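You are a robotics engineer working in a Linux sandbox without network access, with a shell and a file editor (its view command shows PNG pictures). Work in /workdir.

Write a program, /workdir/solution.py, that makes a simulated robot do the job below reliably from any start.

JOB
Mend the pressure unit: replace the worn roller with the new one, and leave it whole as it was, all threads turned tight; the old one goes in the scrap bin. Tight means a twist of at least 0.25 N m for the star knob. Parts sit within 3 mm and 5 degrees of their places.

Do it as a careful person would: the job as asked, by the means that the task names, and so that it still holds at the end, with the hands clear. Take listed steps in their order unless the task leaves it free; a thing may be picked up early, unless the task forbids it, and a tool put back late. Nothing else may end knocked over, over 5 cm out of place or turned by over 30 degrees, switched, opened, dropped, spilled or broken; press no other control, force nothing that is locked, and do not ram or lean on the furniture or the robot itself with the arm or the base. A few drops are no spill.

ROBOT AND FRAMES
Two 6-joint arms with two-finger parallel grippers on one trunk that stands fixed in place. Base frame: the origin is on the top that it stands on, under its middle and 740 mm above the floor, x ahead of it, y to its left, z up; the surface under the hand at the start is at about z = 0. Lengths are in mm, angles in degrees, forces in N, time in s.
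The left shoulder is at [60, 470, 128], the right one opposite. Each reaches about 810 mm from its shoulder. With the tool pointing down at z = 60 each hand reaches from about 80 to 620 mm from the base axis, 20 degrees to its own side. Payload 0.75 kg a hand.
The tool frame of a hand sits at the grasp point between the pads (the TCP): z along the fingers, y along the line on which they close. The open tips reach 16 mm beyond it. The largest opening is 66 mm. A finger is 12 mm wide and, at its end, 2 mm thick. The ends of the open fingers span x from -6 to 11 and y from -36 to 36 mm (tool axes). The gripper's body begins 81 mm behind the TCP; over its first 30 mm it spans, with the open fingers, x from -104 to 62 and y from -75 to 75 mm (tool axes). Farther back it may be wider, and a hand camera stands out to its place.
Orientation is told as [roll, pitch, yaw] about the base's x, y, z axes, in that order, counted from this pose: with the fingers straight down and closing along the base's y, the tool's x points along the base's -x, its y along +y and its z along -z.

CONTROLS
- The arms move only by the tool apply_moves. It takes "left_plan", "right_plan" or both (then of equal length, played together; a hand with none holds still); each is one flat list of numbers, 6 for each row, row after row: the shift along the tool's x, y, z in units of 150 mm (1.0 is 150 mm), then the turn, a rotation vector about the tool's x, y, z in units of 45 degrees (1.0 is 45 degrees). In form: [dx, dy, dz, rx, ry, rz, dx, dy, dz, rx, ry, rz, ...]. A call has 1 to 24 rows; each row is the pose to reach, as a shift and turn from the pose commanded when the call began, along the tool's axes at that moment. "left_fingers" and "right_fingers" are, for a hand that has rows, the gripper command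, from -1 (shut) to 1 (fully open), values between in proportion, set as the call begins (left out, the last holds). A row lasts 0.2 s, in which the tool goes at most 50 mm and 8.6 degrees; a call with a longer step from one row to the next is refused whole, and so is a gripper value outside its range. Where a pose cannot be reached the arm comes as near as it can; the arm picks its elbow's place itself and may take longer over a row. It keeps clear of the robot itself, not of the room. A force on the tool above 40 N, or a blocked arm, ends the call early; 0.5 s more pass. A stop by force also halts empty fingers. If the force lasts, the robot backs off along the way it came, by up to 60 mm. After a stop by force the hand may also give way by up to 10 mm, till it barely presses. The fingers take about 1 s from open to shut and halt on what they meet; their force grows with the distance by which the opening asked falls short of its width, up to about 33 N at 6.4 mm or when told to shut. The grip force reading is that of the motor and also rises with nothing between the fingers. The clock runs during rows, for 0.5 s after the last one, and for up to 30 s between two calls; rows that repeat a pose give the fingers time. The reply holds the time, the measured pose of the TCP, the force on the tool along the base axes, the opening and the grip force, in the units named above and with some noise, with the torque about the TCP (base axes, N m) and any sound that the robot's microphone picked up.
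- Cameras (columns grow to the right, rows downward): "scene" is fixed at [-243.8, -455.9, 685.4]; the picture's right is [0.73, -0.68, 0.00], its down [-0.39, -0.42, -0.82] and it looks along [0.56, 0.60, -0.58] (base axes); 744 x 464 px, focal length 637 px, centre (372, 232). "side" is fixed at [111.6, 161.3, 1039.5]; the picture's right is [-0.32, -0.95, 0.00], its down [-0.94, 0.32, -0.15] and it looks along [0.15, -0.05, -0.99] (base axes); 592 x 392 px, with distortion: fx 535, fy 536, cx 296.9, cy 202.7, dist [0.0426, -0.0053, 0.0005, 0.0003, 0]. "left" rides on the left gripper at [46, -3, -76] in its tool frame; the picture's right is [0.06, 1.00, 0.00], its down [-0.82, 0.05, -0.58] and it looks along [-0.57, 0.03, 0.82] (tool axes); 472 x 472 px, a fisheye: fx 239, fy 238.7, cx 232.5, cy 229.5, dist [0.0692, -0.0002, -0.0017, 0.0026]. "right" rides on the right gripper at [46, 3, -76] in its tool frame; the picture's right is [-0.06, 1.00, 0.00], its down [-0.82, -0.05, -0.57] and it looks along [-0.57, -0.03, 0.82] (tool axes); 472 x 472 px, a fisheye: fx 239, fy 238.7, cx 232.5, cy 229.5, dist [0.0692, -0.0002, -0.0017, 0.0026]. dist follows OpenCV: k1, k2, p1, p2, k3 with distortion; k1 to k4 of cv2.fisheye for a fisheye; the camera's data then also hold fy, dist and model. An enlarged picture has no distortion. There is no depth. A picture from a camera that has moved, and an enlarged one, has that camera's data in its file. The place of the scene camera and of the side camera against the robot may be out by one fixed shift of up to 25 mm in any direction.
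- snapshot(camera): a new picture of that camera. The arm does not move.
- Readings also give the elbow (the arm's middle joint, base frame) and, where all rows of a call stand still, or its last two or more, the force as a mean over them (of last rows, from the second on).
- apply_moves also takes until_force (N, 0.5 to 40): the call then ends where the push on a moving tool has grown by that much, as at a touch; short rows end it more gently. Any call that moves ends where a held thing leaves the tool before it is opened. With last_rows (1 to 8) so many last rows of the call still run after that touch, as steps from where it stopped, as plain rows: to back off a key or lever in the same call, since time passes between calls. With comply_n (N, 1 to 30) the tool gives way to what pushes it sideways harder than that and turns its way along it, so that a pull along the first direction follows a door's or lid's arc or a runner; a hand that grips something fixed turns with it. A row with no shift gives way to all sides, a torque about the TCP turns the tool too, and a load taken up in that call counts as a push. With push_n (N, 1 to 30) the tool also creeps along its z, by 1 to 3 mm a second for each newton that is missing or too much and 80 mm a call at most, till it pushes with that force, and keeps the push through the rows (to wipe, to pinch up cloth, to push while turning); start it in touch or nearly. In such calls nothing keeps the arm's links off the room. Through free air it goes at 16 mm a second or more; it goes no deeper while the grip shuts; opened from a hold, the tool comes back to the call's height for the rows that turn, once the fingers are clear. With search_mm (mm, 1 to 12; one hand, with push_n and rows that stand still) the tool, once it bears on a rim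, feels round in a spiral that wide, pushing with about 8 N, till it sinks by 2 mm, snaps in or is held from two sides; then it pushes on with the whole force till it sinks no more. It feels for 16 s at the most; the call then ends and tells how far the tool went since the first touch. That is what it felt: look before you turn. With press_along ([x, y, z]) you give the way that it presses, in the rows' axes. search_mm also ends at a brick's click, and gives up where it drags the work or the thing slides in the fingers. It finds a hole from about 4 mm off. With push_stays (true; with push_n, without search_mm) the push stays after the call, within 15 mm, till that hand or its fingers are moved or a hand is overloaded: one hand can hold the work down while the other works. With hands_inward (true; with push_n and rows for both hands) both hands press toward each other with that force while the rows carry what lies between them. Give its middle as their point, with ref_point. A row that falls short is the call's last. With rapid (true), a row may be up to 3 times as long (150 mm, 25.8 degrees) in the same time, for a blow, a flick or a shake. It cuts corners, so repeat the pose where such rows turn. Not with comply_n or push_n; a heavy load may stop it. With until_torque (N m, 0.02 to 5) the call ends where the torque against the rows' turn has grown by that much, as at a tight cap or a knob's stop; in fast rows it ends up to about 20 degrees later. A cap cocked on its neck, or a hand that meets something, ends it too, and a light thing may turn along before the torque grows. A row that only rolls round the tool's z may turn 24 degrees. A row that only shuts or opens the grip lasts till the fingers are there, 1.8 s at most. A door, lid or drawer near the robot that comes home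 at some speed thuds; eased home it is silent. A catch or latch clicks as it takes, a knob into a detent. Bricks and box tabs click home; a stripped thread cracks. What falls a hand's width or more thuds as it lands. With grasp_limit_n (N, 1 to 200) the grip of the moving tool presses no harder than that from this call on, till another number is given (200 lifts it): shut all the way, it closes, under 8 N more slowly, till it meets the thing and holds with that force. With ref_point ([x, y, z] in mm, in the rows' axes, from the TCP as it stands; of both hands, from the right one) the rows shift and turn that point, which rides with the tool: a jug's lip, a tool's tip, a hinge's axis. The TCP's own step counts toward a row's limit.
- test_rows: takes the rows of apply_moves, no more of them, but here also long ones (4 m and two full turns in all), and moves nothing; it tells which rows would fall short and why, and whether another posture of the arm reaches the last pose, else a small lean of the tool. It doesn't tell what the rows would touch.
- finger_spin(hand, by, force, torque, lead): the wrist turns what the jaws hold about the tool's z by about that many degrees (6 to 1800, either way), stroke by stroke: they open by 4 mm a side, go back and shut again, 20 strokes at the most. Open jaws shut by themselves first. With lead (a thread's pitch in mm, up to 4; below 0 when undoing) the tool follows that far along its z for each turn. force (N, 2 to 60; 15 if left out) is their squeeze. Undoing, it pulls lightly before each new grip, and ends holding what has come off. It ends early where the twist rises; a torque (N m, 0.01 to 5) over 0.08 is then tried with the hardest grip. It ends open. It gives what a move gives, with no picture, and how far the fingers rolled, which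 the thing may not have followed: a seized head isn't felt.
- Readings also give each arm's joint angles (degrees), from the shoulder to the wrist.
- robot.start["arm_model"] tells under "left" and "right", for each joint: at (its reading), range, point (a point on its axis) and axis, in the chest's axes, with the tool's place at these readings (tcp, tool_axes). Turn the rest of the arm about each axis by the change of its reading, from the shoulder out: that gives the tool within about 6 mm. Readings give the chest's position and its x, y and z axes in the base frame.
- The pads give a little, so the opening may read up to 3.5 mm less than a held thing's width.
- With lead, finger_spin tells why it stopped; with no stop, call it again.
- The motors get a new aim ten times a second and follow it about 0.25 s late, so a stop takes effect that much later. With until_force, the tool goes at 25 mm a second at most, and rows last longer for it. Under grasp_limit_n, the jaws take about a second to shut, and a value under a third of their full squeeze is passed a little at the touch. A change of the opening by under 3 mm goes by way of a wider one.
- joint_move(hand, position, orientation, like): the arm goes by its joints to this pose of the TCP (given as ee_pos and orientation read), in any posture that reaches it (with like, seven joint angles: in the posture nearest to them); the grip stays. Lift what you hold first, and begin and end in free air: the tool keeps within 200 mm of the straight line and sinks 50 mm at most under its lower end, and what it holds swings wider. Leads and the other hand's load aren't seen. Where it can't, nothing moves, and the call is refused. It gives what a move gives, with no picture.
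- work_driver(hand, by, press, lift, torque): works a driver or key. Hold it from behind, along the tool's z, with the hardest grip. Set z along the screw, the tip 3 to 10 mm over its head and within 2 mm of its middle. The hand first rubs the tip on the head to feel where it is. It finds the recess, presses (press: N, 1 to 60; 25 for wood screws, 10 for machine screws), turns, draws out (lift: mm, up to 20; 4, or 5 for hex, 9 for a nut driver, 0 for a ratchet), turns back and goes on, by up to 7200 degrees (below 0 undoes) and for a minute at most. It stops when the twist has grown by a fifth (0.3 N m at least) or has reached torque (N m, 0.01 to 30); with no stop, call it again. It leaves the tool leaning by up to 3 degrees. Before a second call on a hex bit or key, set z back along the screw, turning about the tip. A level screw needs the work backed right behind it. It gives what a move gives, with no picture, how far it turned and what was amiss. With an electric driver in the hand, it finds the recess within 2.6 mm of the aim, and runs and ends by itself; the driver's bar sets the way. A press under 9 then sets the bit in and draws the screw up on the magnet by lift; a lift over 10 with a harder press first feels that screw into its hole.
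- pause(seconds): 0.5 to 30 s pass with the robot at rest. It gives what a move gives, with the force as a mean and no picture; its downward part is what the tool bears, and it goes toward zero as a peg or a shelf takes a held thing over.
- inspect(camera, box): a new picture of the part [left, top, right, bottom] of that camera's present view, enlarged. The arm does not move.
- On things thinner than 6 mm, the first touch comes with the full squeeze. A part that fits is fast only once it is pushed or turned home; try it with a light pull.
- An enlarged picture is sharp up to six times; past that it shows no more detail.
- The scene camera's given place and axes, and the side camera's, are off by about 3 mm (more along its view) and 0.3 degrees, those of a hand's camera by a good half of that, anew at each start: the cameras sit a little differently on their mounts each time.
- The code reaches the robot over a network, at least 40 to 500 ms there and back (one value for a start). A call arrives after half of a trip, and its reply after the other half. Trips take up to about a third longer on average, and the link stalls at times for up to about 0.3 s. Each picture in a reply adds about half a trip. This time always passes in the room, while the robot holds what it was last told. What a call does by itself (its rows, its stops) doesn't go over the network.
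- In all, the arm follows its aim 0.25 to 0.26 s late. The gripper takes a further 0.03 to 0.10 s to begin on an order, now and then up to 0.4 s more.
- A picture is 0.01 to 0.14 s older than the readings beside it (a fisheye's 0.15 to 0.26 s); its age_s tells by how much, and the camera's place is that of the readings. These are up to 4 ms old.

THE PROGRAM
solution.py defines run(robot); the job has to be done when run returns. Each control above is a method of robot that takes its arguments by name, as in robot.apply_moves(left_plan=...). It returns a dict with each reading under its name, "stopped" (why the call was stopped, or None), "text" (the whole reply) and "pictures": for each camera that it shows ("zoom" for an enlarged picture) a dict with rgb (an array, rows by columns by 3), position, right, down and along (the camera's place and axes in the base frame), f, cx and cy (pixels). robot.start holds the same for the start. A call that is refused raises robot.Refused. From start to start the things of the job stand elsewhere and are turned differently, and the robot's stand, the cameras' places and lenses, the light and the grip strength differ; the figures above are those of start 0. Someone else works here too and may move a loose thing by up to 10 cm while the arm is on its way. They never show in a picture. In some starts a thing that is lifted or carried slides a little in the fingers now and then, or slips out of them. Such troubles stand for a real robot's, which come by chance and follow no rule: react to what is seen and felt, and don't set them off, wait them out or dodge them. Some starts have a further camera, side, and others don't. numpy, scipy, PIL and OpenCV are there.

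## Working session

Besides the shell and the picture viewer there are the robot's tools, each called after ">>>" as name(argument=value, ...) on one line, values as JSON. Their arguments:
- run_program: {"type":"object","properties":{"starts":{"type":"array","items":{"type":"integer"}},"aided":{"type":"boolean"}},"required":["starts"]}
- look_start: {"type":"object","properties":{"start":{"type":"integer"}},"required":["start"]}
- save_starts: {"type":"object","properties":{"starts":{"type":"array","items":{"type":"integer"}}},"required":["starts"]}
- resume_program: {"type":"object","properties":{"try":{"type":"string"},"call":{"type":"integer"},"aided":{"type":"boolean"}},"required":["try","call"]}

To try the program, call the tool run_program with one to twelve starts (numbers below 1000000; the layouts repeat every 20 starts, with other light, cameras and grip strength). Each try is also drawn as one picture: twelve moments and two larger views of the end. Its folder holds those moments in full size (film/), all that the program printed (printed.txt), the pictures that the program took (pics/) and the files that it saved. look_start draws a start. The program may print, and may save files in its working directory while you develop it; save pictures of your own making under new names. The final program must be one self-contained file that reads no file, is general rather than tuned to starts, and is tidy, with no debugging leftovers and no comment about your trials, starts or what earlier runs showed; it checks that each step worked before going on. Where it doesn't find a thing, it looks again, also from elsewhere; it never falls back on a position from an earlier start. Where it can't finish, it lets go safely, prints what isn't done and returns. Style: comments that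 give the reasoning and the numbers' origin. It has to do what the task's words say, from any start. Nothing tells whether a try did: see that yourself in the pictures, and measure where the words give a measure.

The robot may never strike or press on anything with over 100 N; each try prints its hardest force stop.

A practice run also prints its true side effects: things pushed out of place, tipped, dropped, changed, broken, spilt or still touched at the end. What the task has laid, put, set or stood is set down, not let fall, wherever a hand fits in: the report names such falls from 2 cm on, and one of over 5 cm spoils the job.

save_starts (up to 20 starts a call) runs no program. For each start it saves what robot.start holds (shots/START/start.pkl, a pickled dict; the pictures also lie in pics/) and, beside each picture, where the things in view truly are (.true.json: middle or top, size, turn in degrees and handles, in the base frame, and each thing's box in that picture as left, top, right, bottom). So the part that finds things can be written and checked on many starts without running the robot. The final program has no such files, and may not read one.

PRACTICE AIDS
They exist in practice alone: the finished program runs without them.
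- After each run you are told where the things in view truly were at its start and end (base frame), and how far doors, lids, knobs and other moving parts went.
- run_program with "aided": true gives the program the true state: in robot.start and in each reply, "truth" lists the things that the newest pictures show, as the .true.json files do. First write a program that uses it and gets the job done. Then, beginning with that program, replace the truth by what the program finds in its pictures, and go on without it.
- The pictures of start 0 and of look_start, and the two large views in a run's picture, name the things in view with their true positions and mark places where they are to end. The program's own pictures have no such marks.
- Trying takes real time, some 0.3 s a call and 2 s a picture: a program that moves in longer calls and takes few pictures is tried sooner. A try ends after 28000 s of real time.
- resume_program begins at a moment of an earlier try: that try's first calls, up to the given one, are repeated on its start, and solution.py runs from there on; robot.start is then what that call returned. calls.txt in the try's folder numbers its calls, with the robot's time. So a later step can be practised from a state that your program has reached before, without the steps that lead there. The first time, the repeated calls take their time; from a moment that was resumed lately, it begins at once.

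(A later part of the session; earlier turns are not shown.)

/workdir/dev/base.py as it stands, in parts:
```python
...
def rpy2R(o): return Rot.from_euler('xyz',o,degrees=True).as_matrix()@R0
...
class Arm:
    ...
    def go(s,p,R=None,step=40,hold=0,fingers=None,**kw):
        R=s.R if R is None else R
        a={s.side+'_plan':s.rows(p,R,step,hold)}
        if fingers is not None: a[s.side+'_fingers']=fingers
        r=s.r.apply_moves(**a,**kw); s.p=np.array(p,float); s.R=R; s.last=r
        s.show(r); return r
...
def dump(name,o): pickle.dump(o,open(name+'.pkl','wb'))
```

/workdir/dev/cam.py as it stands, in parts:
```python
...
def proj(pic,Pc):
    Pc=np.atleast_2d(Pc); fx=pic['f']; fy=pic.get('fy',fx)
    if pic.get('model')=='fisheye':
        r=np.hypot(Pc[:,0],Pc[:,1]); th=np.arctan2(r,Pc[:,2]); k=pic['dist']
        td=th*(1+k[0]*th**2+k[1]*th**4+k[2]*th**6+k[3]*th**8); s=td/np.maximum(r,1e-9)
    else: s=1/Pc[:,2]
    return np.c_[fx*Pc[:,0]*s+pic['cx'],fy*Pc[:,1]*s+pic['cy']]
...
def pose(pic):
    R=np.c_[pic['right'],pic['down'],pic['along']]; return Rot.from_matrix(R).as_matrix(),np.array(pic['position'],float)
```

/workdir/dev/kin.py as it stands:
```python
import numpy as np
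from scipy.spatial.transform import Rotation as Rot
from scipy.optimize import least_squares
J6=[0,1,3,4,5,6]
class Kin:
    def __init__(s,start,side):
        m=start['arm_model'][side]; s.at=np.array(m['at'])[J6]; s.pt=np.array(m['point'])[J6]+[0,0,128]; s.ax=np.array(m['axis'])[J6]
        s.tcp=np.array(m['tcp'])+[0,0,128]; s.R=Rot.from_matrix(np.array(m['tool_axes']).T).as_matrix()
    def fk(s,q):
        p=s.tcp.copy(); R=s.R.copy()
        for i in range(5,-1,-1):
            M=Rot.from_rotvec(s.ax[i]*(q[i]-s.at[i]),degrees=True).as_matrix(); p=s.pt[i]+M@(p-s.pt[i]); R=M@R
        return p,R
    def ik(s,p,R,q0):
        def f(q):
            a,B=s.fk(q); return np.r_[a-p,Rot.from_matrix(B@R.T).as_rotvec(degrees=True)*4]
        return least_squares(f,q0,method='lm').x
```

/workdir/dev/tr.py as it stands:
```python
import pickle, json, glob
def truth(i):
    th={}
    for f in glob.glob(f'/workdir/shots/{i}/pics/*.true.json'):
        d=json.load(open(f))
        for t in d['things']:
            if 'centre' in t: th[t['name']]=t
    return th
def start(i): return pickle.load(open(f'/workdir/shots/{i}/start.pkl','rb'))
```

```bash
cd /workdir/dev; python3 -c "import matplotlib; print(matplotlib.__version__)"; cat > a4.py <<'E'
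import pickle,sys; from cam import *; from kin import *; from tr import *; from base import rpy2R,R2rpy
np.set_printoptions(precision=2,suppress=True,linewidth=200,floatmode='fixed',sign=' ')
data=pickle.load(open('d2.pkl','rb'))
def jac(K,q):
    p,R=K.fk(q); J=np.zeros((6,6))
    for i in range(6):
        d=np.zeros(6); d[i]=1e-3; a,B=K.fk(q+d); J[:,i]=np.r_[(a-p)/1000,Rot.from_matrix(B@R.T).as_rotvec()]/np.radians(1e-3)
    return J
for s in (0,1,2,10):
    E=[];T=[];D=[]
    K=Kin(start(s),'left')
    for d in data:
        if d['s']!=s or d['side']!='left': continue
        r=d['r']; q0=np.array(r['left_joint angles'])[J6]
        p=np.array(r['left_ee_pos']); R=rpy2R(r['left_orientation']); q=K.ik(p,R,q0); qc=K.ik(*d['cmd'],q); D.append(K.fk(q0)[0]-p)
        E.append(qc-q); T.append(-jac(K,q).T@np.r_[r['left_contact_force'],r['left_wrist_torque']])
    E=np.array(E);T=np.array(T)
    print(s,'fk err',np.abs(D).max(0))
    for j in range(6):
        a=np.polyfit(E[:,j],T[:,j],1); print('  j',j,'kp Nm/deg,off',a,'res',np.std(T[:,j]-np.polyval(a,E[:,j])).round(2),'E',np.percentile(E[:,j],[0,15,85,100]),'T',np.percentile(T[:,j],[0,15,85,100]))
E
python3 a4.py
```

```text
0 fk err [ 0.50  0.47  0.60]
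  j 0 kp Nm/deg,off [ 0.63  0.08] res 0.27 E [-0.33 -0.27  0.20  0.31] T [-0.66 -0.20  0.34  0.58]
  j 1 kp Nm/deg,off [-0.52 -0.64] res 0.87 E [-1.81 -1.66  0.42  0.65] T [-1.72 -1.38  0.63  1.69]
  j 2 kp Nm/deg,off [ 5.27 -0.04] res 1.8 E [-0.83 -0.63  0.56  0.99] T [-4.29 -3.84  3.65  4.18]
  j 3 kp Nm/deg,off [-0.26  0.06] res 0.14 E [-0.06  0.01  0.38  0.51] T [-0.38 -0.13  0.14  0.24]
  j 4 kp Nm/deg,off [-3.36  0.03] res 1.58 E [-0.93 -0.44  0.33  0.62] T [-2.50 -2.18  2.30  2.69]
  j 5 kp Nm/deg,off [ 0.03 -0.00] res 0.02 E [-0.42 -0.29  0.30  0.43] T [-0.06 -0.03  0.02  0.04]
1 fk err [ 0.51  0.48  0.64]
  j 0 kp Nm/deg,off [ 0.49  0.03] res 0.27 E [-0.78 -0.26  0.16  0.32] T [-0.65 -0.28  0.35  0.66]
  j 1 kp Nm/deg,off [-0.58 -0.40] res 0.83 E [-1.66 -1.38  0.67  0.86] T [-2.08 -1.23  0.66  1.74]
  j 2 kp Nm/deg,off [ 5.63  0.95] res 2.42 E [-1.07 -0.50  0.34  0.92] T [-4.43 -3.77  3.73  4.00]
  j 3 kp Nm/deg,off [ 0.03  0.00] res 0.12 E [-0.14 -0.08  0.30  0.53] T [-0.26 -0.12  0.11  0.27]
  j 4 kp Nm/deg,off [-3.22  0.35] res 1.9 E [-0.68 -0.24  0.29  0.48] T [-2.84 -2.22  2.47  2.71]
  j 5 kp Nm/deg,off [ 0.05 -0.00] res 0.03 E [-0.96 -0.37  0.32  0.42] T [-0.07 -0.03  0.02  0.05]
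2 fk err [ 0.67  0.61  0.64]
  j 0 kp Nm/deg,off [ 0.84 -0.07] res 0.35 E [-0.22 -0.06  0.31  0.54] T [-1.22 -0.30  0.36  0.77]
  j 1 kp Nm/deg,off [-0.59 -0.22] res 0.93 E [-1.97 -1.56  1.49  3.06] T [-2.22 -1.76  1.04  1.53]
  j 2 kp Nm/deg,off [ 0.40  1.31] res 3.59 E [-4.91 -3.69  0.26  2.19] T [-4.34 -3.64  4.32  4.42]
  j 3 kp Nm/deg,off [ 0.03  0.00] res 0.13 E [-0.28 -0.18  0.06  0.32] T [-0.25 -0.13  0.14  0.27]
  j 4 kp Nm/deg,off [-0.60  1.02] res 2.88 E [-1.12 -0.06  1.60  2.35] T [-3.50 -2.86  3.56  3.75]
  j 5 kp Nm/deg,off [ 0.10 -0.00] res 0.03 E [-0.40 -0.16  0.33  0.57] T [-0.05 -0.03  0.05  0.08]
10 fk err [ 0.40  0.45  0.63]
  j 0 kp Nm/deg,off [ 0.84  0.04] res 0.24 E [-0.41 -0.15  0.14  0.26] T [-0.51 -0.28  0.34  0.51]
  j 1 kp Nm/deg,off [-0.39 -0.38] res 0.81 E [-1.81 -1.49  0.71  1.01] T [-2.01 -1.18  0.46  1.66]
  j 2 kp Nm/deg,off [ 6.43  1.23] res 1.7 E [-1.06 -0.63  0.35  0.64] T [-4.13 -3.58  3.85  4.07]
  j 3 kp Nm/deg,off [ 0.08  0.00] res 0.12 E [-0.23  0.01  0.15  0.41] T [-0.28 -0.11  0.12  0.22]
  j 4 kp Nm/deg,off [-5.11  0.94] res 1.73 E [-0.35 -0.14  0.38  0.65] T [-2.74 -2.13  2.59  2.86]
  j 5 kp Nm/deg,off [ 0.03  0.01] res 0.02 E [-0.53 -0.38  0.05  0.32] T [-0.05 -0.02  0.03  0.05]Traceback (most recent call last):
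  File "<string>", line 1, in <module>
    import matplotlib; print(matplotlib.__version__)
    ^^^^^^^^^^^^^^^^^
ModuleNotFoundError: No module named 'matplotlib'
```

```bash
cd /workdir; cat dev/base.py dev/kin.py - > solution.py <<'E'
def run(robot):
    L=Arm(robot,'left'); K=Kin(robot.start,'left'); L.show=lambda r:None
    U=np.array([330,150,0.])
    r=robot.test_rows(left_plan=[0,0,0,0,0,0, 0,-4,0,0,0,0]); print(r['text'])
    r=robot.pause(seconds=1); print(r['text'])
    out=[]
    r=L.go(U+[0,0,150],rpy2R([0,0,-90]))
    q0=K.ik(L.p,L.R,np.array(r['left_joint angles'])[J6])
    def goq(q,tag,**k):
        r=L.go(*K.fk(q),**k); out.append((tag,q.copy(),K.ik(np.array(r['left_ee_pos']),rpy2R(r['left_orientation']),q),{a:b for a,b in r.items() if a!='truth'}))
    for j,st in ((0,.15),(1,.5),(2,.4),(3,.2),(4,.25)):
        for k in list(range(1,8))+[7,7,7]+list(range(6,-8,-1))+[-7,-7,-7]+list(range(-6,1)):
            q=q0.copy(); q[j]+=k*st; goq(q,j)
    dump('out',(q0,out))
    r=robot.joint_move(hand='left',position=[330,150,200],orientation=[0,0,0]); print(r['text'][:400])
E
```

```text
(no output)
```

>>> run_program(starts=[0], aided=true)

```text
start 0: the program ran to its end; ended at 194 s after 174 calls; force stops 0; side effects: none; picture: runs/004_start0/film.png
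truly, at the start (base frame, mm): steel roller middle [330.0, 195.0, 51.0], turned -90.0 degrees; new roller middle [259.0, -19.0, 23.0], turned -175.0 degrees; bridge plate middle [330.0, 150.0, 79.0], turned -90.0 degrees; star knob middle [330.0, 150.0, 96.0], turned -90.0 degrees; worn roller middle [330.0, 105.0, 51.0], turned -90.0 degrees; scrap bin top [337.0, -182.0, 4.0], turned -108.0 degrees; pressure unit base middle [330.0, 150.0, 46.0], turned -90.0 degrees; leaflet middle [543.0, 216.0, 133.0], turned -99.0 degrees; scrap bin middle [337.0, -182.0, 25.0], turned -108.0 degrees; label roll middle [180.0, 70.0, 20.0], turned -90.0 degrees
truly, at the end (base frame, mm): steel roller middle [330.0, 195.0, 51.0], turned -90.0 degrees; new roller middle [259.0, -19.0, 23.0], turned -175.0 degrees; bridge plate middle [330.0, 150.0, 79.0], turned -90.0 degrees; star knob middle [330.0, 150.0, 96.0], turned -90.0 degrees; worn roller middle [330.0, 105.0, 51.0], turned -90.0 degrees; scrap bin top [337.0, -182.0, 4.0], turned -108.0 degrees; pressure unit base middle [330.0, 150.0, 46.0], turned -90.0 degrees; label roll middle [180.0, 70.0, 20.0], turned -90.0 degrees; leaflet middle [543.0, 216.0, 133.0], turned -99.0 degrees; scrap bin middle [337.0, -182.0, 25.0], turned -108.0 degrees
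left hand would fall short: row 2 (row 2: joint 5 at its end (1 is at the shoulder); short by 384.0 mm and 0.0 degrees; no clear posture reaches the last pose from here)
time_s: 2.1
left_ee_pos: [332.8, 254.1, 259.5]
left_orientation: [0.4, 0.5, 0.0]
left_contact_force: [-1.6, 1.5, -1.1]
left_mean force: [-1.55, 0.89, -1.57]
left_wrist_torque: [0.0, -0.09, 0.02]
left_finger_gap: 66.0
left_grip_force: 0.0
left_joint angles: [38.3, -1.5, 0.0, 85.9, 0.0, 96.3, 38.3]
left_elbow: [99.4, 436.2, 427.7]
right_ee_pos: [346.1, -77.8, 257.7]
right_orientation: [-0.7, 0.4, 0.0]
right_contact_force: [5.1, 5.3, 4.0]
right_mean force: [4.88, 6.12, 4.95]
right_wrist_torque: [-0.11, 0.2, 0.06]
right_finger_gap: 66.3
right_grip_force: 0.1
right_joint angles: [53.9, 31.3, 0.0, 38.4, -0.1, 111.1, 53.8]
right_elbow: [182.6, -305.8, 352.8]
chest position: [0.0, -0.1, 127.9]
chest axes: [[1.0, 0.0, 0.0], [0.0, 1.0, 0.0], [0.0, 0.0, 1.0]]
time_s: 193.8
left_ee_pos: [329.1, 150.7, 187.1]
left_orientation: [1.4, 1.3, -0.5]
left_contact_force: [-5.8, 5.3, -5.4]
left_wrist_torque: [-0.17, -0.24, 0.04]
left_finger_gap: 66.0
left_grip_force: 0.2
left_joint angles: [49.8, 12.8, 0.0, 81.1, 0.1, 88.0, 49.2]
left_elbow: [143.2, 372.1, 406.7]
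right_ee_pos: [345.9, -77.9, 258.2]
right_orientation: [-0.6, 0.2, 0.0]
right_contact_force: [-0.1, -
```

```bash
cd /workdir; head -c 600 runs/004_start0/printed.txt; python3 -c "
import pickle,numpy as np
np.set_printoptions(precision=2,suppress=True,linewidth=200,floatmode='fixed',sign=' ')
q0,out=pickle.load(open('runs/004_start0/out.pkl','rb'))
print()
for j in range(5):
    o=[x for x in out if x[0]==j]
    print('joint',j,' '.join('%.2f:%.2f'%(x[1][j]-q0[j],x[2][j]-q0[j]) for x in o))
for x in out[34:68]: print((x[1]-q0)[1].round(2),x[2]-q0,x[3]['left_contact_force'])
"
```

```text
left hand would fall short: row 2 (row 2: joint 5 at its end (1 is at the shoulder); short by 384.0 mm and 0.0 degrees; no clear posture reaches the last pose from here)
time_s: 2.1
left_ee_pos: [332.8, 254.1, 259.5]
left_orientation: [0.4, 0.5, 0.0]
left_contact_force: [-1.6, 1.5, -1.1]
left_mean force: [-1.55, 0.89, -1.57]
left_wrist_torque: [0.0, -0.09, 0.02]
left_finger_gap: 66.0
left_grip_force: 0.0
left_joint angles: [38.3, -1.5, 0.0, 85.9, 0.0, 96.3, 38.3]
left_elbow: [99.4, 436.2, 427.7]
right_ee_pos: [346.1, -77.8, 257.7]
right_orientation: [-0.7, 0.4, 0.0]
right_contact_force: [5.1, 
joint 0 0.15:-0.02 0.30:0.13 0.45:0.28 0.60:0.40 0.75:0.53 0.90:0.68 1.05:0.98 1.05:1.00 1.05:1.01 1.05:1.02 0.90:1.01 0.75:1.00 0.60:0.99 0.45:0.89 0.30:0.79 0.15:0.52 0.00:0.44 -0.15:0.06 -0.30:-0.14 -0.45:-0.23 -0.60:-0.30 -0.75:-0.44 -0.90:-0.63 -1.05:-0.79 -1.05:-0.80 -1.05:-0.82 -1.05:-0.83 -0.90:-0.83 -0.75:-0.82 -0.60:-0.64 -0.45:-0.50 -0.30:-0.37 -0.15:-0.26 0.00:-0.05
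joint 1 0.50:-0.05 1.00:0.40 1.50:0.82 2.00:1.31 2.50:2.03 3.00:2.42 3.50:2.86 3.50:2.86 3.50:2.91 3.50:3.00 3.00:2.97 2.50:3.02 2.00:2.96 1.50:2.85 1.00:2.38 0.50:1.94 0.00:1.53 -0.50:1.06 -1.00:0.58 -1.50:-0.01 -2.00:-0.51 -2.50:-0.97 -3.00:-1.66 -3.50:-2.22 -3.50:-2.25 -3.50:-2.25 -3.50:-2.28 -3.00:-2.30 -2.50:-2.34 -2.00:-2.31 -1.50:-1.88 -1.00:-1.82 -0.50:-1.23 0.00:-0.57
joint 2 0.40:0.29 0.80:0.69 1.20:0.87 1.60:1.44 2.00:1.73 2.40:2.28 2.80:2.78 2.80:2.77 2.80:2.83 2.80:2.93 2.40:2.89 2.00:2.85 1.60:2.22 1.20:1.62 0.80:1.31 0.40:0.69 0.00:0.65 -0.40:0.31 -0.80:0.06 -1.20:-0.83 -1.60:-1.06 -2.00:-1.55 -2.40:-2.33 -2.80:-2.46 -2.80:-2.48 -2.80:-2.52 -2.80:-2.61 -2.40:-2.61 -2.00:-2.35 -1.60:-2.12 -1.20:-1.74 -0.80:-1.11 -0.40:-0.55 0.00:-0.47
joint 3 0.20:-0.09 0.40:-0.09 0.60:0.21 0.80:0.57 1.00:0.51 1.20:0.80 1.40:1.02 1.40:1.09 1.40:1.09 1.40:1.09 1.20:1.09 1.00:1.09 0.80:0.59 0.60:0.59 0.40:0.59 0.20:0.09 0.00:0.09 -0.20:-0.42 -0.40:-0.42 -0.60:-0.42 -0.80:-0.93 -1.00:-0.93 -1.20:-1.36 -1.40:-1.36 -1.40:-1.42 -1.40:-1.42 -1.40:-1.42 -1.20:-1.42 -1.00:-1.42 -0.80:-1.14 -0.60:-1.14 -0.40:-0.84 -0.20:-0.84 0.00:-0.55
joint 4 0.25:0.43 0.50:0.40 0.75:0.75 1.00:0.73 1.25:1.23 1.50:1.22 1.75:1.73 1.75:1.72 1.75:1.82 1.75:1.82 1.50:1.97 1.25:2.03 1.00:1.27 0.75:1.20 0.50:1.11 0.25:1.04 0.00:0.52 -0.25:0.55 -0.50:-0.21 -0.75:-0.23 -1.00:-0.37 -1.25:-0.44 -1.50:-1.05 -1.75:-1.04 -1.75:-1.09 -1.75:-1.06 -1.75:-1.05 -1.50:-1.06 -1.25:-1.09 -1.00:-1.13 -0.75:-0.65 -0.50:-0.67 -0.25:-0.22 0.00:-0.23
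0.5 [-0.03 -0.05  0.09 -0.22 -0.09  0.21] [-1.6, 4.0, -0.6]
1.0 [ 0.04  0.40  0.04 -0.33 -0.05  0.31] [-2.0, 3.5, 0.5]
1.5 [ 0.02  0.82  0.09 -0.29 -0.10  0.28] [-0.9, 1.4, 1.8]
2.0 [ 0.02  1.31  0.12 -0.32 -0.13  0.19] [0.1, -0.4, 2.9]
2.5 [-0.00  2.03  0.09 -0.26 -0.11  0.17] [-2.2, 1.9, 0.8]
3.0 [ 0.04  2.42  0.12 -0.29 -0.17  0.23] [-2.5, 2.6, 1.8]
3.5 [ 0.07  2.86  0.15 -0.32 -0.15  0.27] [-1.3, 1.0, 2.6]
3.5 [ 0.06  2.86  0.20 -0.32 -0.19  0.26] [-1.7, 0.7, 1.9]
3.5 [ 0.10  2.91  0.17 -0.38 -0.13  0.32] [-1.7, 1.2, 2.1]
3.5 [ 0.04  3.00  0.14 -0.31 -0.12  0.25] [-2.2, 1.9, 2.8]
3.0 [ 0.07  2.97  0.19 -0.39 -0.22  0.29] [-4.0, 3.9, -2.0]
2.5 [ 0.02  3.02  0.10 -0.15  0.01  0.20] [2.9, -3.7, 0.5]
2.0 [ 0.01  2.96  0.19 -0.23 -0.08  0.20] [4.9, -4.6, -0.2]
1.5 [ 0.00  2.85  0.11 -0.17  0.03  0.18] [6.7, -8.9, 0.7]
1.0 [ 0.03  2.38  0.22 -0.20 -0.03  0.30] [5.8, -6.5, -1.2]
0.5 [ 0.02  1.94  0.18 -0.17 -0.05  0.28] [3.4, -4.0, -1.7]
0.0 [-0.02  1.53  0.19 -0.36 -0.05  0.16] [2.4, -1.4, -5.3]
-0.5 [-0.01  1.06  0.07 -0.32  0.17  0.26] [1.9, -0.6, -4.2]
-1.0 [-0.02  0.58  0.15 -0.29  0.08  0.24] [2.2, -2.5, -5.4]
-1.5 [-0.01 -0.01  0.12 -0.27  0.05  0.24] [3.7, -3.6, -3.4]
-2.0 [-0.03 -0.51  0.12 -0.25  0.06  0.22] [4.1, -4.5, -3.1]
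-2.5 [-0.01 -0.97  0.07 -0.28  0.14  0.25] [4.7, -4.5, -2.6]
-3.0 [-0.04 -1.66  0.03 -0.20  0.17  0.20] [3.7, -4.4, -3.3]
-3.5 [-0.06 -2.22  0.07 -0.48  0.06  0.24] [5.0, -6.8, 0.4]
-3.5 [-0.06 -2.25  0.08 -0.48  0.08  0.24] [5.8, -6.7, 0.2]
-3.5 [-0.06 -2.25  0.06 -0.48  0.10  0.24] [6.3, -5.4, -0.5]
-3.5 [-0.06 -2.28  0.07 -0.48  0.13  0.25] [5.0, -6.1, -0.9]
-3.0 [-0.04 -2.30  0.09 -0.35 -0.03  0.24] [6.8, -8.2, 3.8]
-2.5 [-0.06 -2.34  0.29 -0.35 -0.33  0.13] [5.8, -6.0, 3.9]
-2.0 [-0.03 -2.31  0.29 -0.42 -0.28  0.17] [-1.0, 1.1, -0.3]
-1.5 [-0.01 -1.88  0.33 -0.44 -0.12  0.19] [-7.1, 9.2, -4.0]
-1.0 [ 0.03 -1.82  0.30 -0.50 -0.07  0.23] [-1.3, 1.3, 1.7]
-0.5 [ 0.02 -1.23  0.30 -0.45 -0.10  0.20] [-1.7, 3.8, 0.5]
0.0 [ 0.02 -0.57  0.26 -0.47 -0.08  0.21] [-3.2, 3.4, 1.1]
```

```bash
cd /workdir/dev; python3 -c "
from tr import *; from cam import *; from base import rpy2R
ims=[]
for s,side in ((1,'right'),(13,'left')):
    st=start(s); pic=st['pictures'][side]; Rc,pc=pose(pic); R=rpy2R(st[side+'_orientation']); p=np.array(st[side+'_ee_pos'])
    print(R.T@(pc-p), R.T@Rc, st[side+'_finger_gap'])
    im=(255*(pic['rgb'][150:290,70:400,::-1]/255.)**0.6).astype(np.uint8); im=cv2.resize(im,None,fx=5,fy=5,interpolation=cv2.INTER_CUBIC)
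    for x in (-6,0,6,11):
        for y in (-33,33):
            for z in (16,0):
                u=(proj(pic,(p+R@[x,y,z]-pc)@Rc)[0]-[70,150]+.5)*5
                cv2.circle(im,tuple(u.astype(int)),3,(0,0,255) if z else (0,255,0),-1)
    ims.append(im)
cv2.imwrite('../view/a.png',np.vstack(ims))
"
```

```text
[ 46.53783231   2.22901988 -76.89936043] [[-5.95213736e-02 -8.16946668e-01 -5.73633461e-01]
 [ 9.98226774e-01 -4.82992469e-02 -3.47921125e-02]
 [ 7.17236204e-04 -5.74687153e-01  8.18372874e-01]] 65.9
[ 46.185193    -1.66215509 -74.17260403] [[ 5.95652416e-02 -8.16655219e-01 -5.74043758e-01]
 [ 9.98224368e-01  4.85541673e-02  3.45051422e-02]
 [-3.06587780e-04 -5.75079774e-01  8.18097280e-01]] 65.9
```

View /workdir/view/a.png

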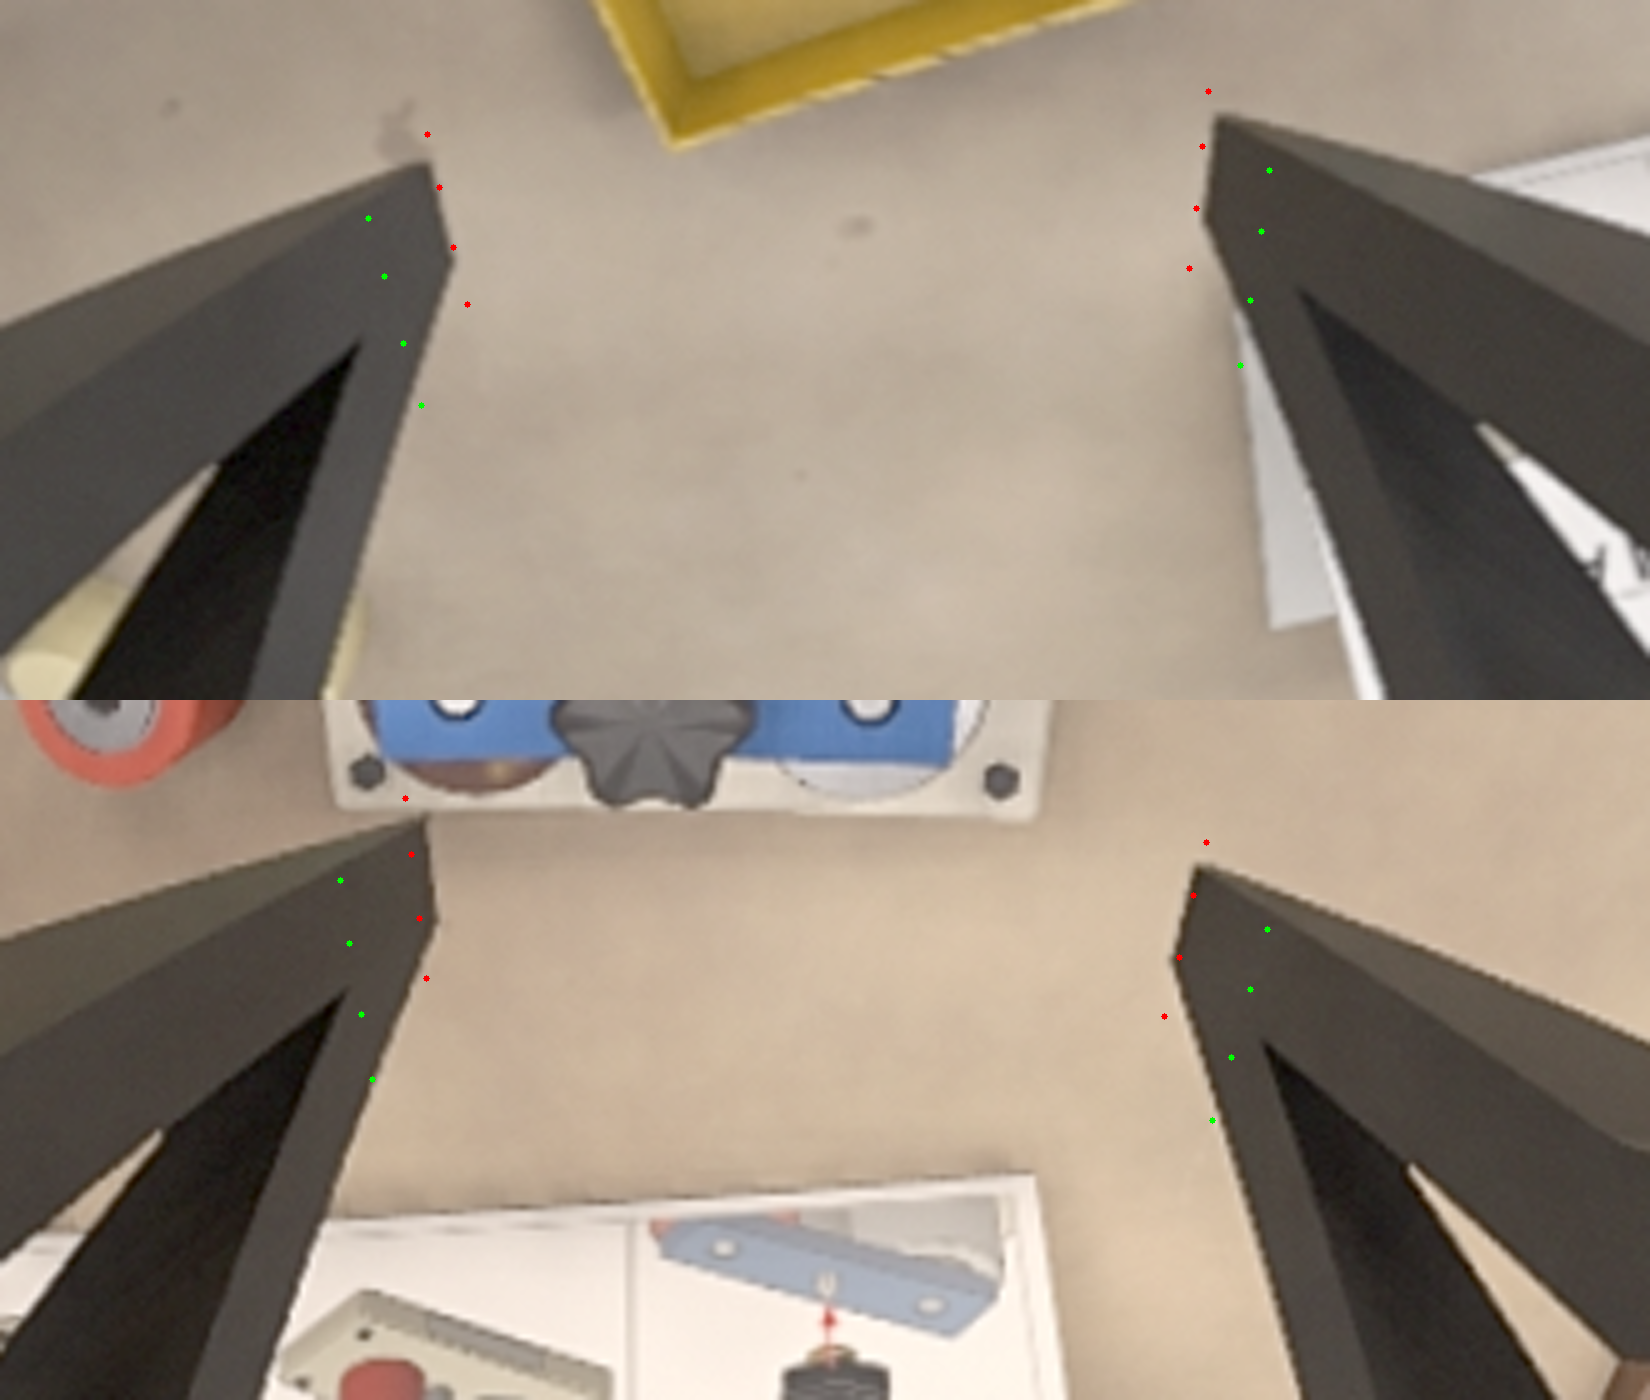

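```bash
cd /workdir/dev; cat > a5.py <<'E'
from tr import *; from cam import *; from base import rpy2R
from scipy.optimize import least_squares
from scipy import ndimage as ni
np.set_printoptions(precision=2,suppress=True,linewidth=200,floatmode='fixed',sign=' ')
def segs(g,gap):
    S=[]
    for s in (-1,1):
        h=gap/2
        S+=[([4,s*h,16],[-4,s*h,16],s,8),([g[0],s*h,14],[g[1],s*h,-25],s,14),([g[3],s*(h+16),-20],[g[2],s*(h+3),14],s,14)]
    return S
def pts(g,gap):
    P=[];T=[];I=[]
    for k,(a,b,s,n) in enumerate(segs(g,gap)):
        a=np.array(a,float);b=np.array(b,float); P+=list(a+np.linspace(0,1,n)[:,None]*(b-a)); T+=[s*(b-a)/np.linalg.norm(b-a)]*n; I+=[k%3]*n
    return np.array(P),np.array(T),np.array(I)
V=[]
for s in range(20):
    for side in ('left','right'):
        st=start(s); pic=st['pictures'][side]; Rc,pc=pose(pic); R=rpy2R(st[side+'_orientation']); p=np.array(st[side+'_ee_pos'])
        V.append(dict(s=s,side=side,pic=pic,c=R.T@(pc-p),R=R.T@Rc,gap=st[side+'_finger_gap'],g=pic['rgb'].astype(float).mean(2),d=np.zeros(3)))
def measure(v,g,w):
    P,T,I=pts(g,v['gap']); pr=lambda P:proj(v['pic'],(P-v['c']-v['d'])@v['R'])
    u=pr(P); t=pr(P+T*.1)-u; t/=np.linalg.norm(t,axis=1)[:,None]; n=np.c_[-t[:,1],t[:,0]]
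    o=np.arange(-w,w+.01,.25); X=u[:,None]+n[:,None]*o[None,:,None]
    pf=ni.map_coordinates(v['g'],[X[...,1],X[...,0]],order=1); gr=ni.gaussian_filter1d(pf,3,axis=1,order=1)
    sc=gr/(ni.gaussian_filter1d(pf,6,axis=1)+10) if w>4 else gr
    k=sc.argmax(1); v['m']=u+n*o[k][:,None]; v['n']=n
def res(v,g,d):
    P,T,I=pts(g,v['gap']); return ((proj(v['pic'],(P-v['c']-d)@v['R'])-v['m'])*v['n']).sum(1)
g=np.array([-5.5,-17,5.5,15.])
for w in (14,12,8,5,3,3):
    for v in V:
        measure(v,g,w); v['d']=least_squares(lambda d:np.r_[res(v,g,d),d*.05],v['d'],loss='cauchy',f_scale=w/6).x
    f=lambda x:np.concatenate([res(v,x[:4],x[4+3*i:7+3*i]) for i,v in enumerate(V)]+[[(x[0]+x[2])*.3]*50])
    r=least_squares(f,np.r_[g,np.ravel([v['d'] for v in V])],loss='soft_l1',f_scale=.3,max_nfev=8); g=r.x[:4]
    for i,v in enumerate(V): v['d']=r.x[4+3*i:7+3*i]
    print(w,g,np.median(abs(r.fun)))
for side in ('left','right'):
    W=[v for v in V if v['side']==side]
    for v in W[:11]: print(v['s'],side,v['gap'],v['c'],v['d'],v['c']+v['d'],np.median(abs(res(v,g,v['d']))).round(2))
    for k in (lambda v:v['c'],lambda v:v['d'],lambda v:v['c']+v['d']): print('  mean',np.mean([k(v) for v in W],0),'sd',np.std([k(v) for v in W],0))
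E
python3 a5.py
```

```text
14 [ -6.07 -12.94   6.11  13.98] 0.5256780302850176
12 [ -5.37 -11.87   6.13  13.38] 0.25025331817092294
8 [ -5.17 -11.87   5.15  12.41] 0.180166826813723
5 [ -5.13 -11.84   5.12  12.40] 0.19302720489539582
3 [ -5.25 -11.89   5.25  12.50] 0.16398344585503483
3 [ -5.26 -11.88   5.26  12.50] 0.22330538313789758
0 left 66.0 [ 46.75  -3.48 -74.42] [-6.41 -0.78  0.15] [ 40.34  -4.26 -74.27] 0.28
1 left 65.6 [ 45.41  -3.73 -74.22] [-1.84  1.07 -2.66] [ 43.57  -2.66 -76.88] 0.15
2 left 66.0 [ 45.68  -1.70 -73.98] [-0.41  0.41 -3.49] [ 45.27  -1.29 -77.47] 0.22
3 left 66.1 [ 47.41  -3.24 -74.00] [-4.55 -0.05  0.06] [ 42.86  -3.29 -73.94] 0.13
4 left 66.0 [ 45.83  -1.79 -74.40] [-3.50 -0.03 -0.60] [ 42.33  -1.82 -75.00] 0.24
5 left 66.0 [ 45.91  -1.63 -74.10] [-3.78 -2.09 -1.91] [ 42.13  -3.72 -76.01] 0.24
6 left 66.0 [ 45.24  -1.83 -73.93] [-0.45 -1.23 -3.44] [ 44.79  -3.06 -77.37] 0.07
7 left 65.8 [ 47.02  -3.85 -74.31] [-3.79  2.27 -1.09] [ 43.23  -1.58 -75.40] 0.24
8 left 65.9 [ 46.62  -3.73 -74.91] [-2.47  0.49 -2.80] [ 44.15  -3.24 -77.71] 0.02
9 left 66.1 [ 45.81  -1.71 -74.00] [-2.77 -1.60 -2.06] [ 43.04  -3.31 -76.06] 0.23
10 left 66.1 [ 47.21  -3.66 -74.40] [-3.18  1.66 -1.50] [ 44.03  -2.00 -75.90] 0.53
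  mean [ 46.09  -2.53 -74.20] sd [ 0.71  0.93  0.33]
  mean [-3.11 -0.07 -1.92] sd [ 1.78  1.32  1.62]
  mean [ 42.97  -2.60 -76.12] sd [ 1.56  0.94  1.57]
0 right 66.3 [ 47.04   3.10 -76.61] [-1.46  0.25 -1.16] [ 45.57   3.35 -77.77] 0.06
1 right 65.9 [ 46.54   2.23 -76.90] [-4.25 -0.42  1.45] [ 42.29   1.81 -75.45] 0.24
2 right 66.1 [ 46.20   2.38 -76.57] [-0.33 -0.05 -2.01] [ 45.87   2.33 -78.59] 0.23
3 right 66.2 [ 46.73   3.08 -76.71] [-3.33 -3.35  1.88] [ 43.40  -0.28 -74.83] 0.25
4 right 65.9 [ 45.77   2.79 -76.97] [-1.10 -0.98  0.04] [ 44.67   1.81 -76.93] 0.02
5 right 65.9 [ 46.03   2.59 -77.01] [-5.46 -0.57  4.13] [ 40.57   2.01 -72.87] 0.21
6 right 66.0 [ 46.13   2.16 -76.61] [-1.53  0.47 -0.81] [ 44.60   2.63 -77.41] 0.05
7 right 66.0 [ 47.04   3.10 -76.71] [-6.20 -2.61  4.02] [ 40.84   0.48 -72.69] 0.49
8 right 65.9 [ 46.73   2.91 -76.40] [-4.35 -1.45  2.88] [ 42.38   1.46 -73.52] 0.26
9 right 65.9 [ 45.90   2.56 -77.00] [-5.85  0.66  1.11] [ 40.05   3.22 -75.88] 0.21
10 right 66.0 [ 46.70   3.26 -76.60] [-0.56 -0.00 -2.37] [ 46.14   3.26 -78.97] 0.13
  mean [ 46.37   2.63 -76.72] sd [ 0.40  0.35  0.18]
  mean [-3.19 -0.08  0.97] sd [ 1.92  1.33  1.93]
  mean [ 43.18   2.55 -75.75] sd [ 1.98  1.18  1.91]
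```

```bash
cd /workdir/dev; python3 -c "
import pickle; from cam import *; from kin import *; from tr import *; from base import rpy2R,R2rpy
np.set_printoptions(precision=2,suppress=True,linewidth=200,floatmode='fixed',sign=' ')
data=pickle.load(open('d2.pkl','rb'))
for s in (0,1,2,10):
  for side in ('left','right'):
    A=[];b=[];W=[]
    D=[(d['r'],d['pic']) for d in data if d['s']==s and d['side']==side]+[(start(s),start(s)['pictures'][side])]
    for r,pic in D:
        p=np.array(r[side+'_ee_pos']); R=rpy2R(r[side+'_orientation']); Rc,pc=pose(pic)
        A.append(np.c_[R,np.eye(3)]); b.append(pc-p); W.append(Rot.from_matrix(R.T@Rc).as_rotvec(degrees=True))
    A=np.vstack(A);b=np.concatenate(b); x=np.linalg.lstsq(A,b,rcond=None)[0]
    st=start(s); K=Kin(st,side)
    print(s,side,x,np.std((A@x-b).reshape(-1,3),0),np.mean(W,0),np.std(W,0),K.tcp-st[side+'_ee_pos'])
"
```

```text
0 left [ 46.44  -2.75 -76.66  -0.27  -0.95  -1.97] [ 0.12  0.16  0.15] [-28.09 -26.41  83.60] [ 0.05  0.04  0.03] [-0.10  0.30 -0.10]
0 right [ 46.52   2.69 -76.40  -0.46   0.33   0.32] [ 0.10  0.16  0.13] [-26.89 -28.49  90.20] [ 0.04  0.03  0.04] [ 0.00  0.10  0.00]
1 left [ 46.46  -2.79 -76.22   1.10  -0.67  -1.99] [ 0.11  0.18  0.14] [-28.08 -26.47  83.65] [ 0.04  0.04  0.03] [-0.10 -0.30 -0.10]
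1 right [ 46.37   3.04 -75.87  -0.21  -0.73   0.80] [ 0.12  0.16  0.14] [-26.86 -28.55  90.22] [ 0.02  0.04  0.03] [ 0.10  0.00  0.10]
2 left [ 46.44  -2.76 -77.15   1.04   0.88  -3.02] [ 0.17  0.18  0.19] [-28.08 -26.42  83.59] [ 0.04  0.06  0.03] [-0.10  0.30  0.00]
2 right [ 46.55   2.68 -76.20   0.38  -0.34   0.57] [ 0.13  0.15  0.15] [-26.92 -28.48  90.17] [ 0.04  0.05  0.03] [ 0.00  0.20  0.00]
10 left [ 46.47  -2.79 -75.07  -0.82  -0.78  -0.67] [ 0.11  0.10  0.20] [-28.12 -26.38  83.64] [ 0.13  0.10  0.04] [ 0.10  0.00  0.00]
10 right [ 46.48   3.03 -75.31  -0.18   0.19   1.37] [ 0.11  0.18  0.16] [-26.99 -28.46  90.26] [ 0.06  0.05  0.03] [ 0.10  0.10 -0.10]
```

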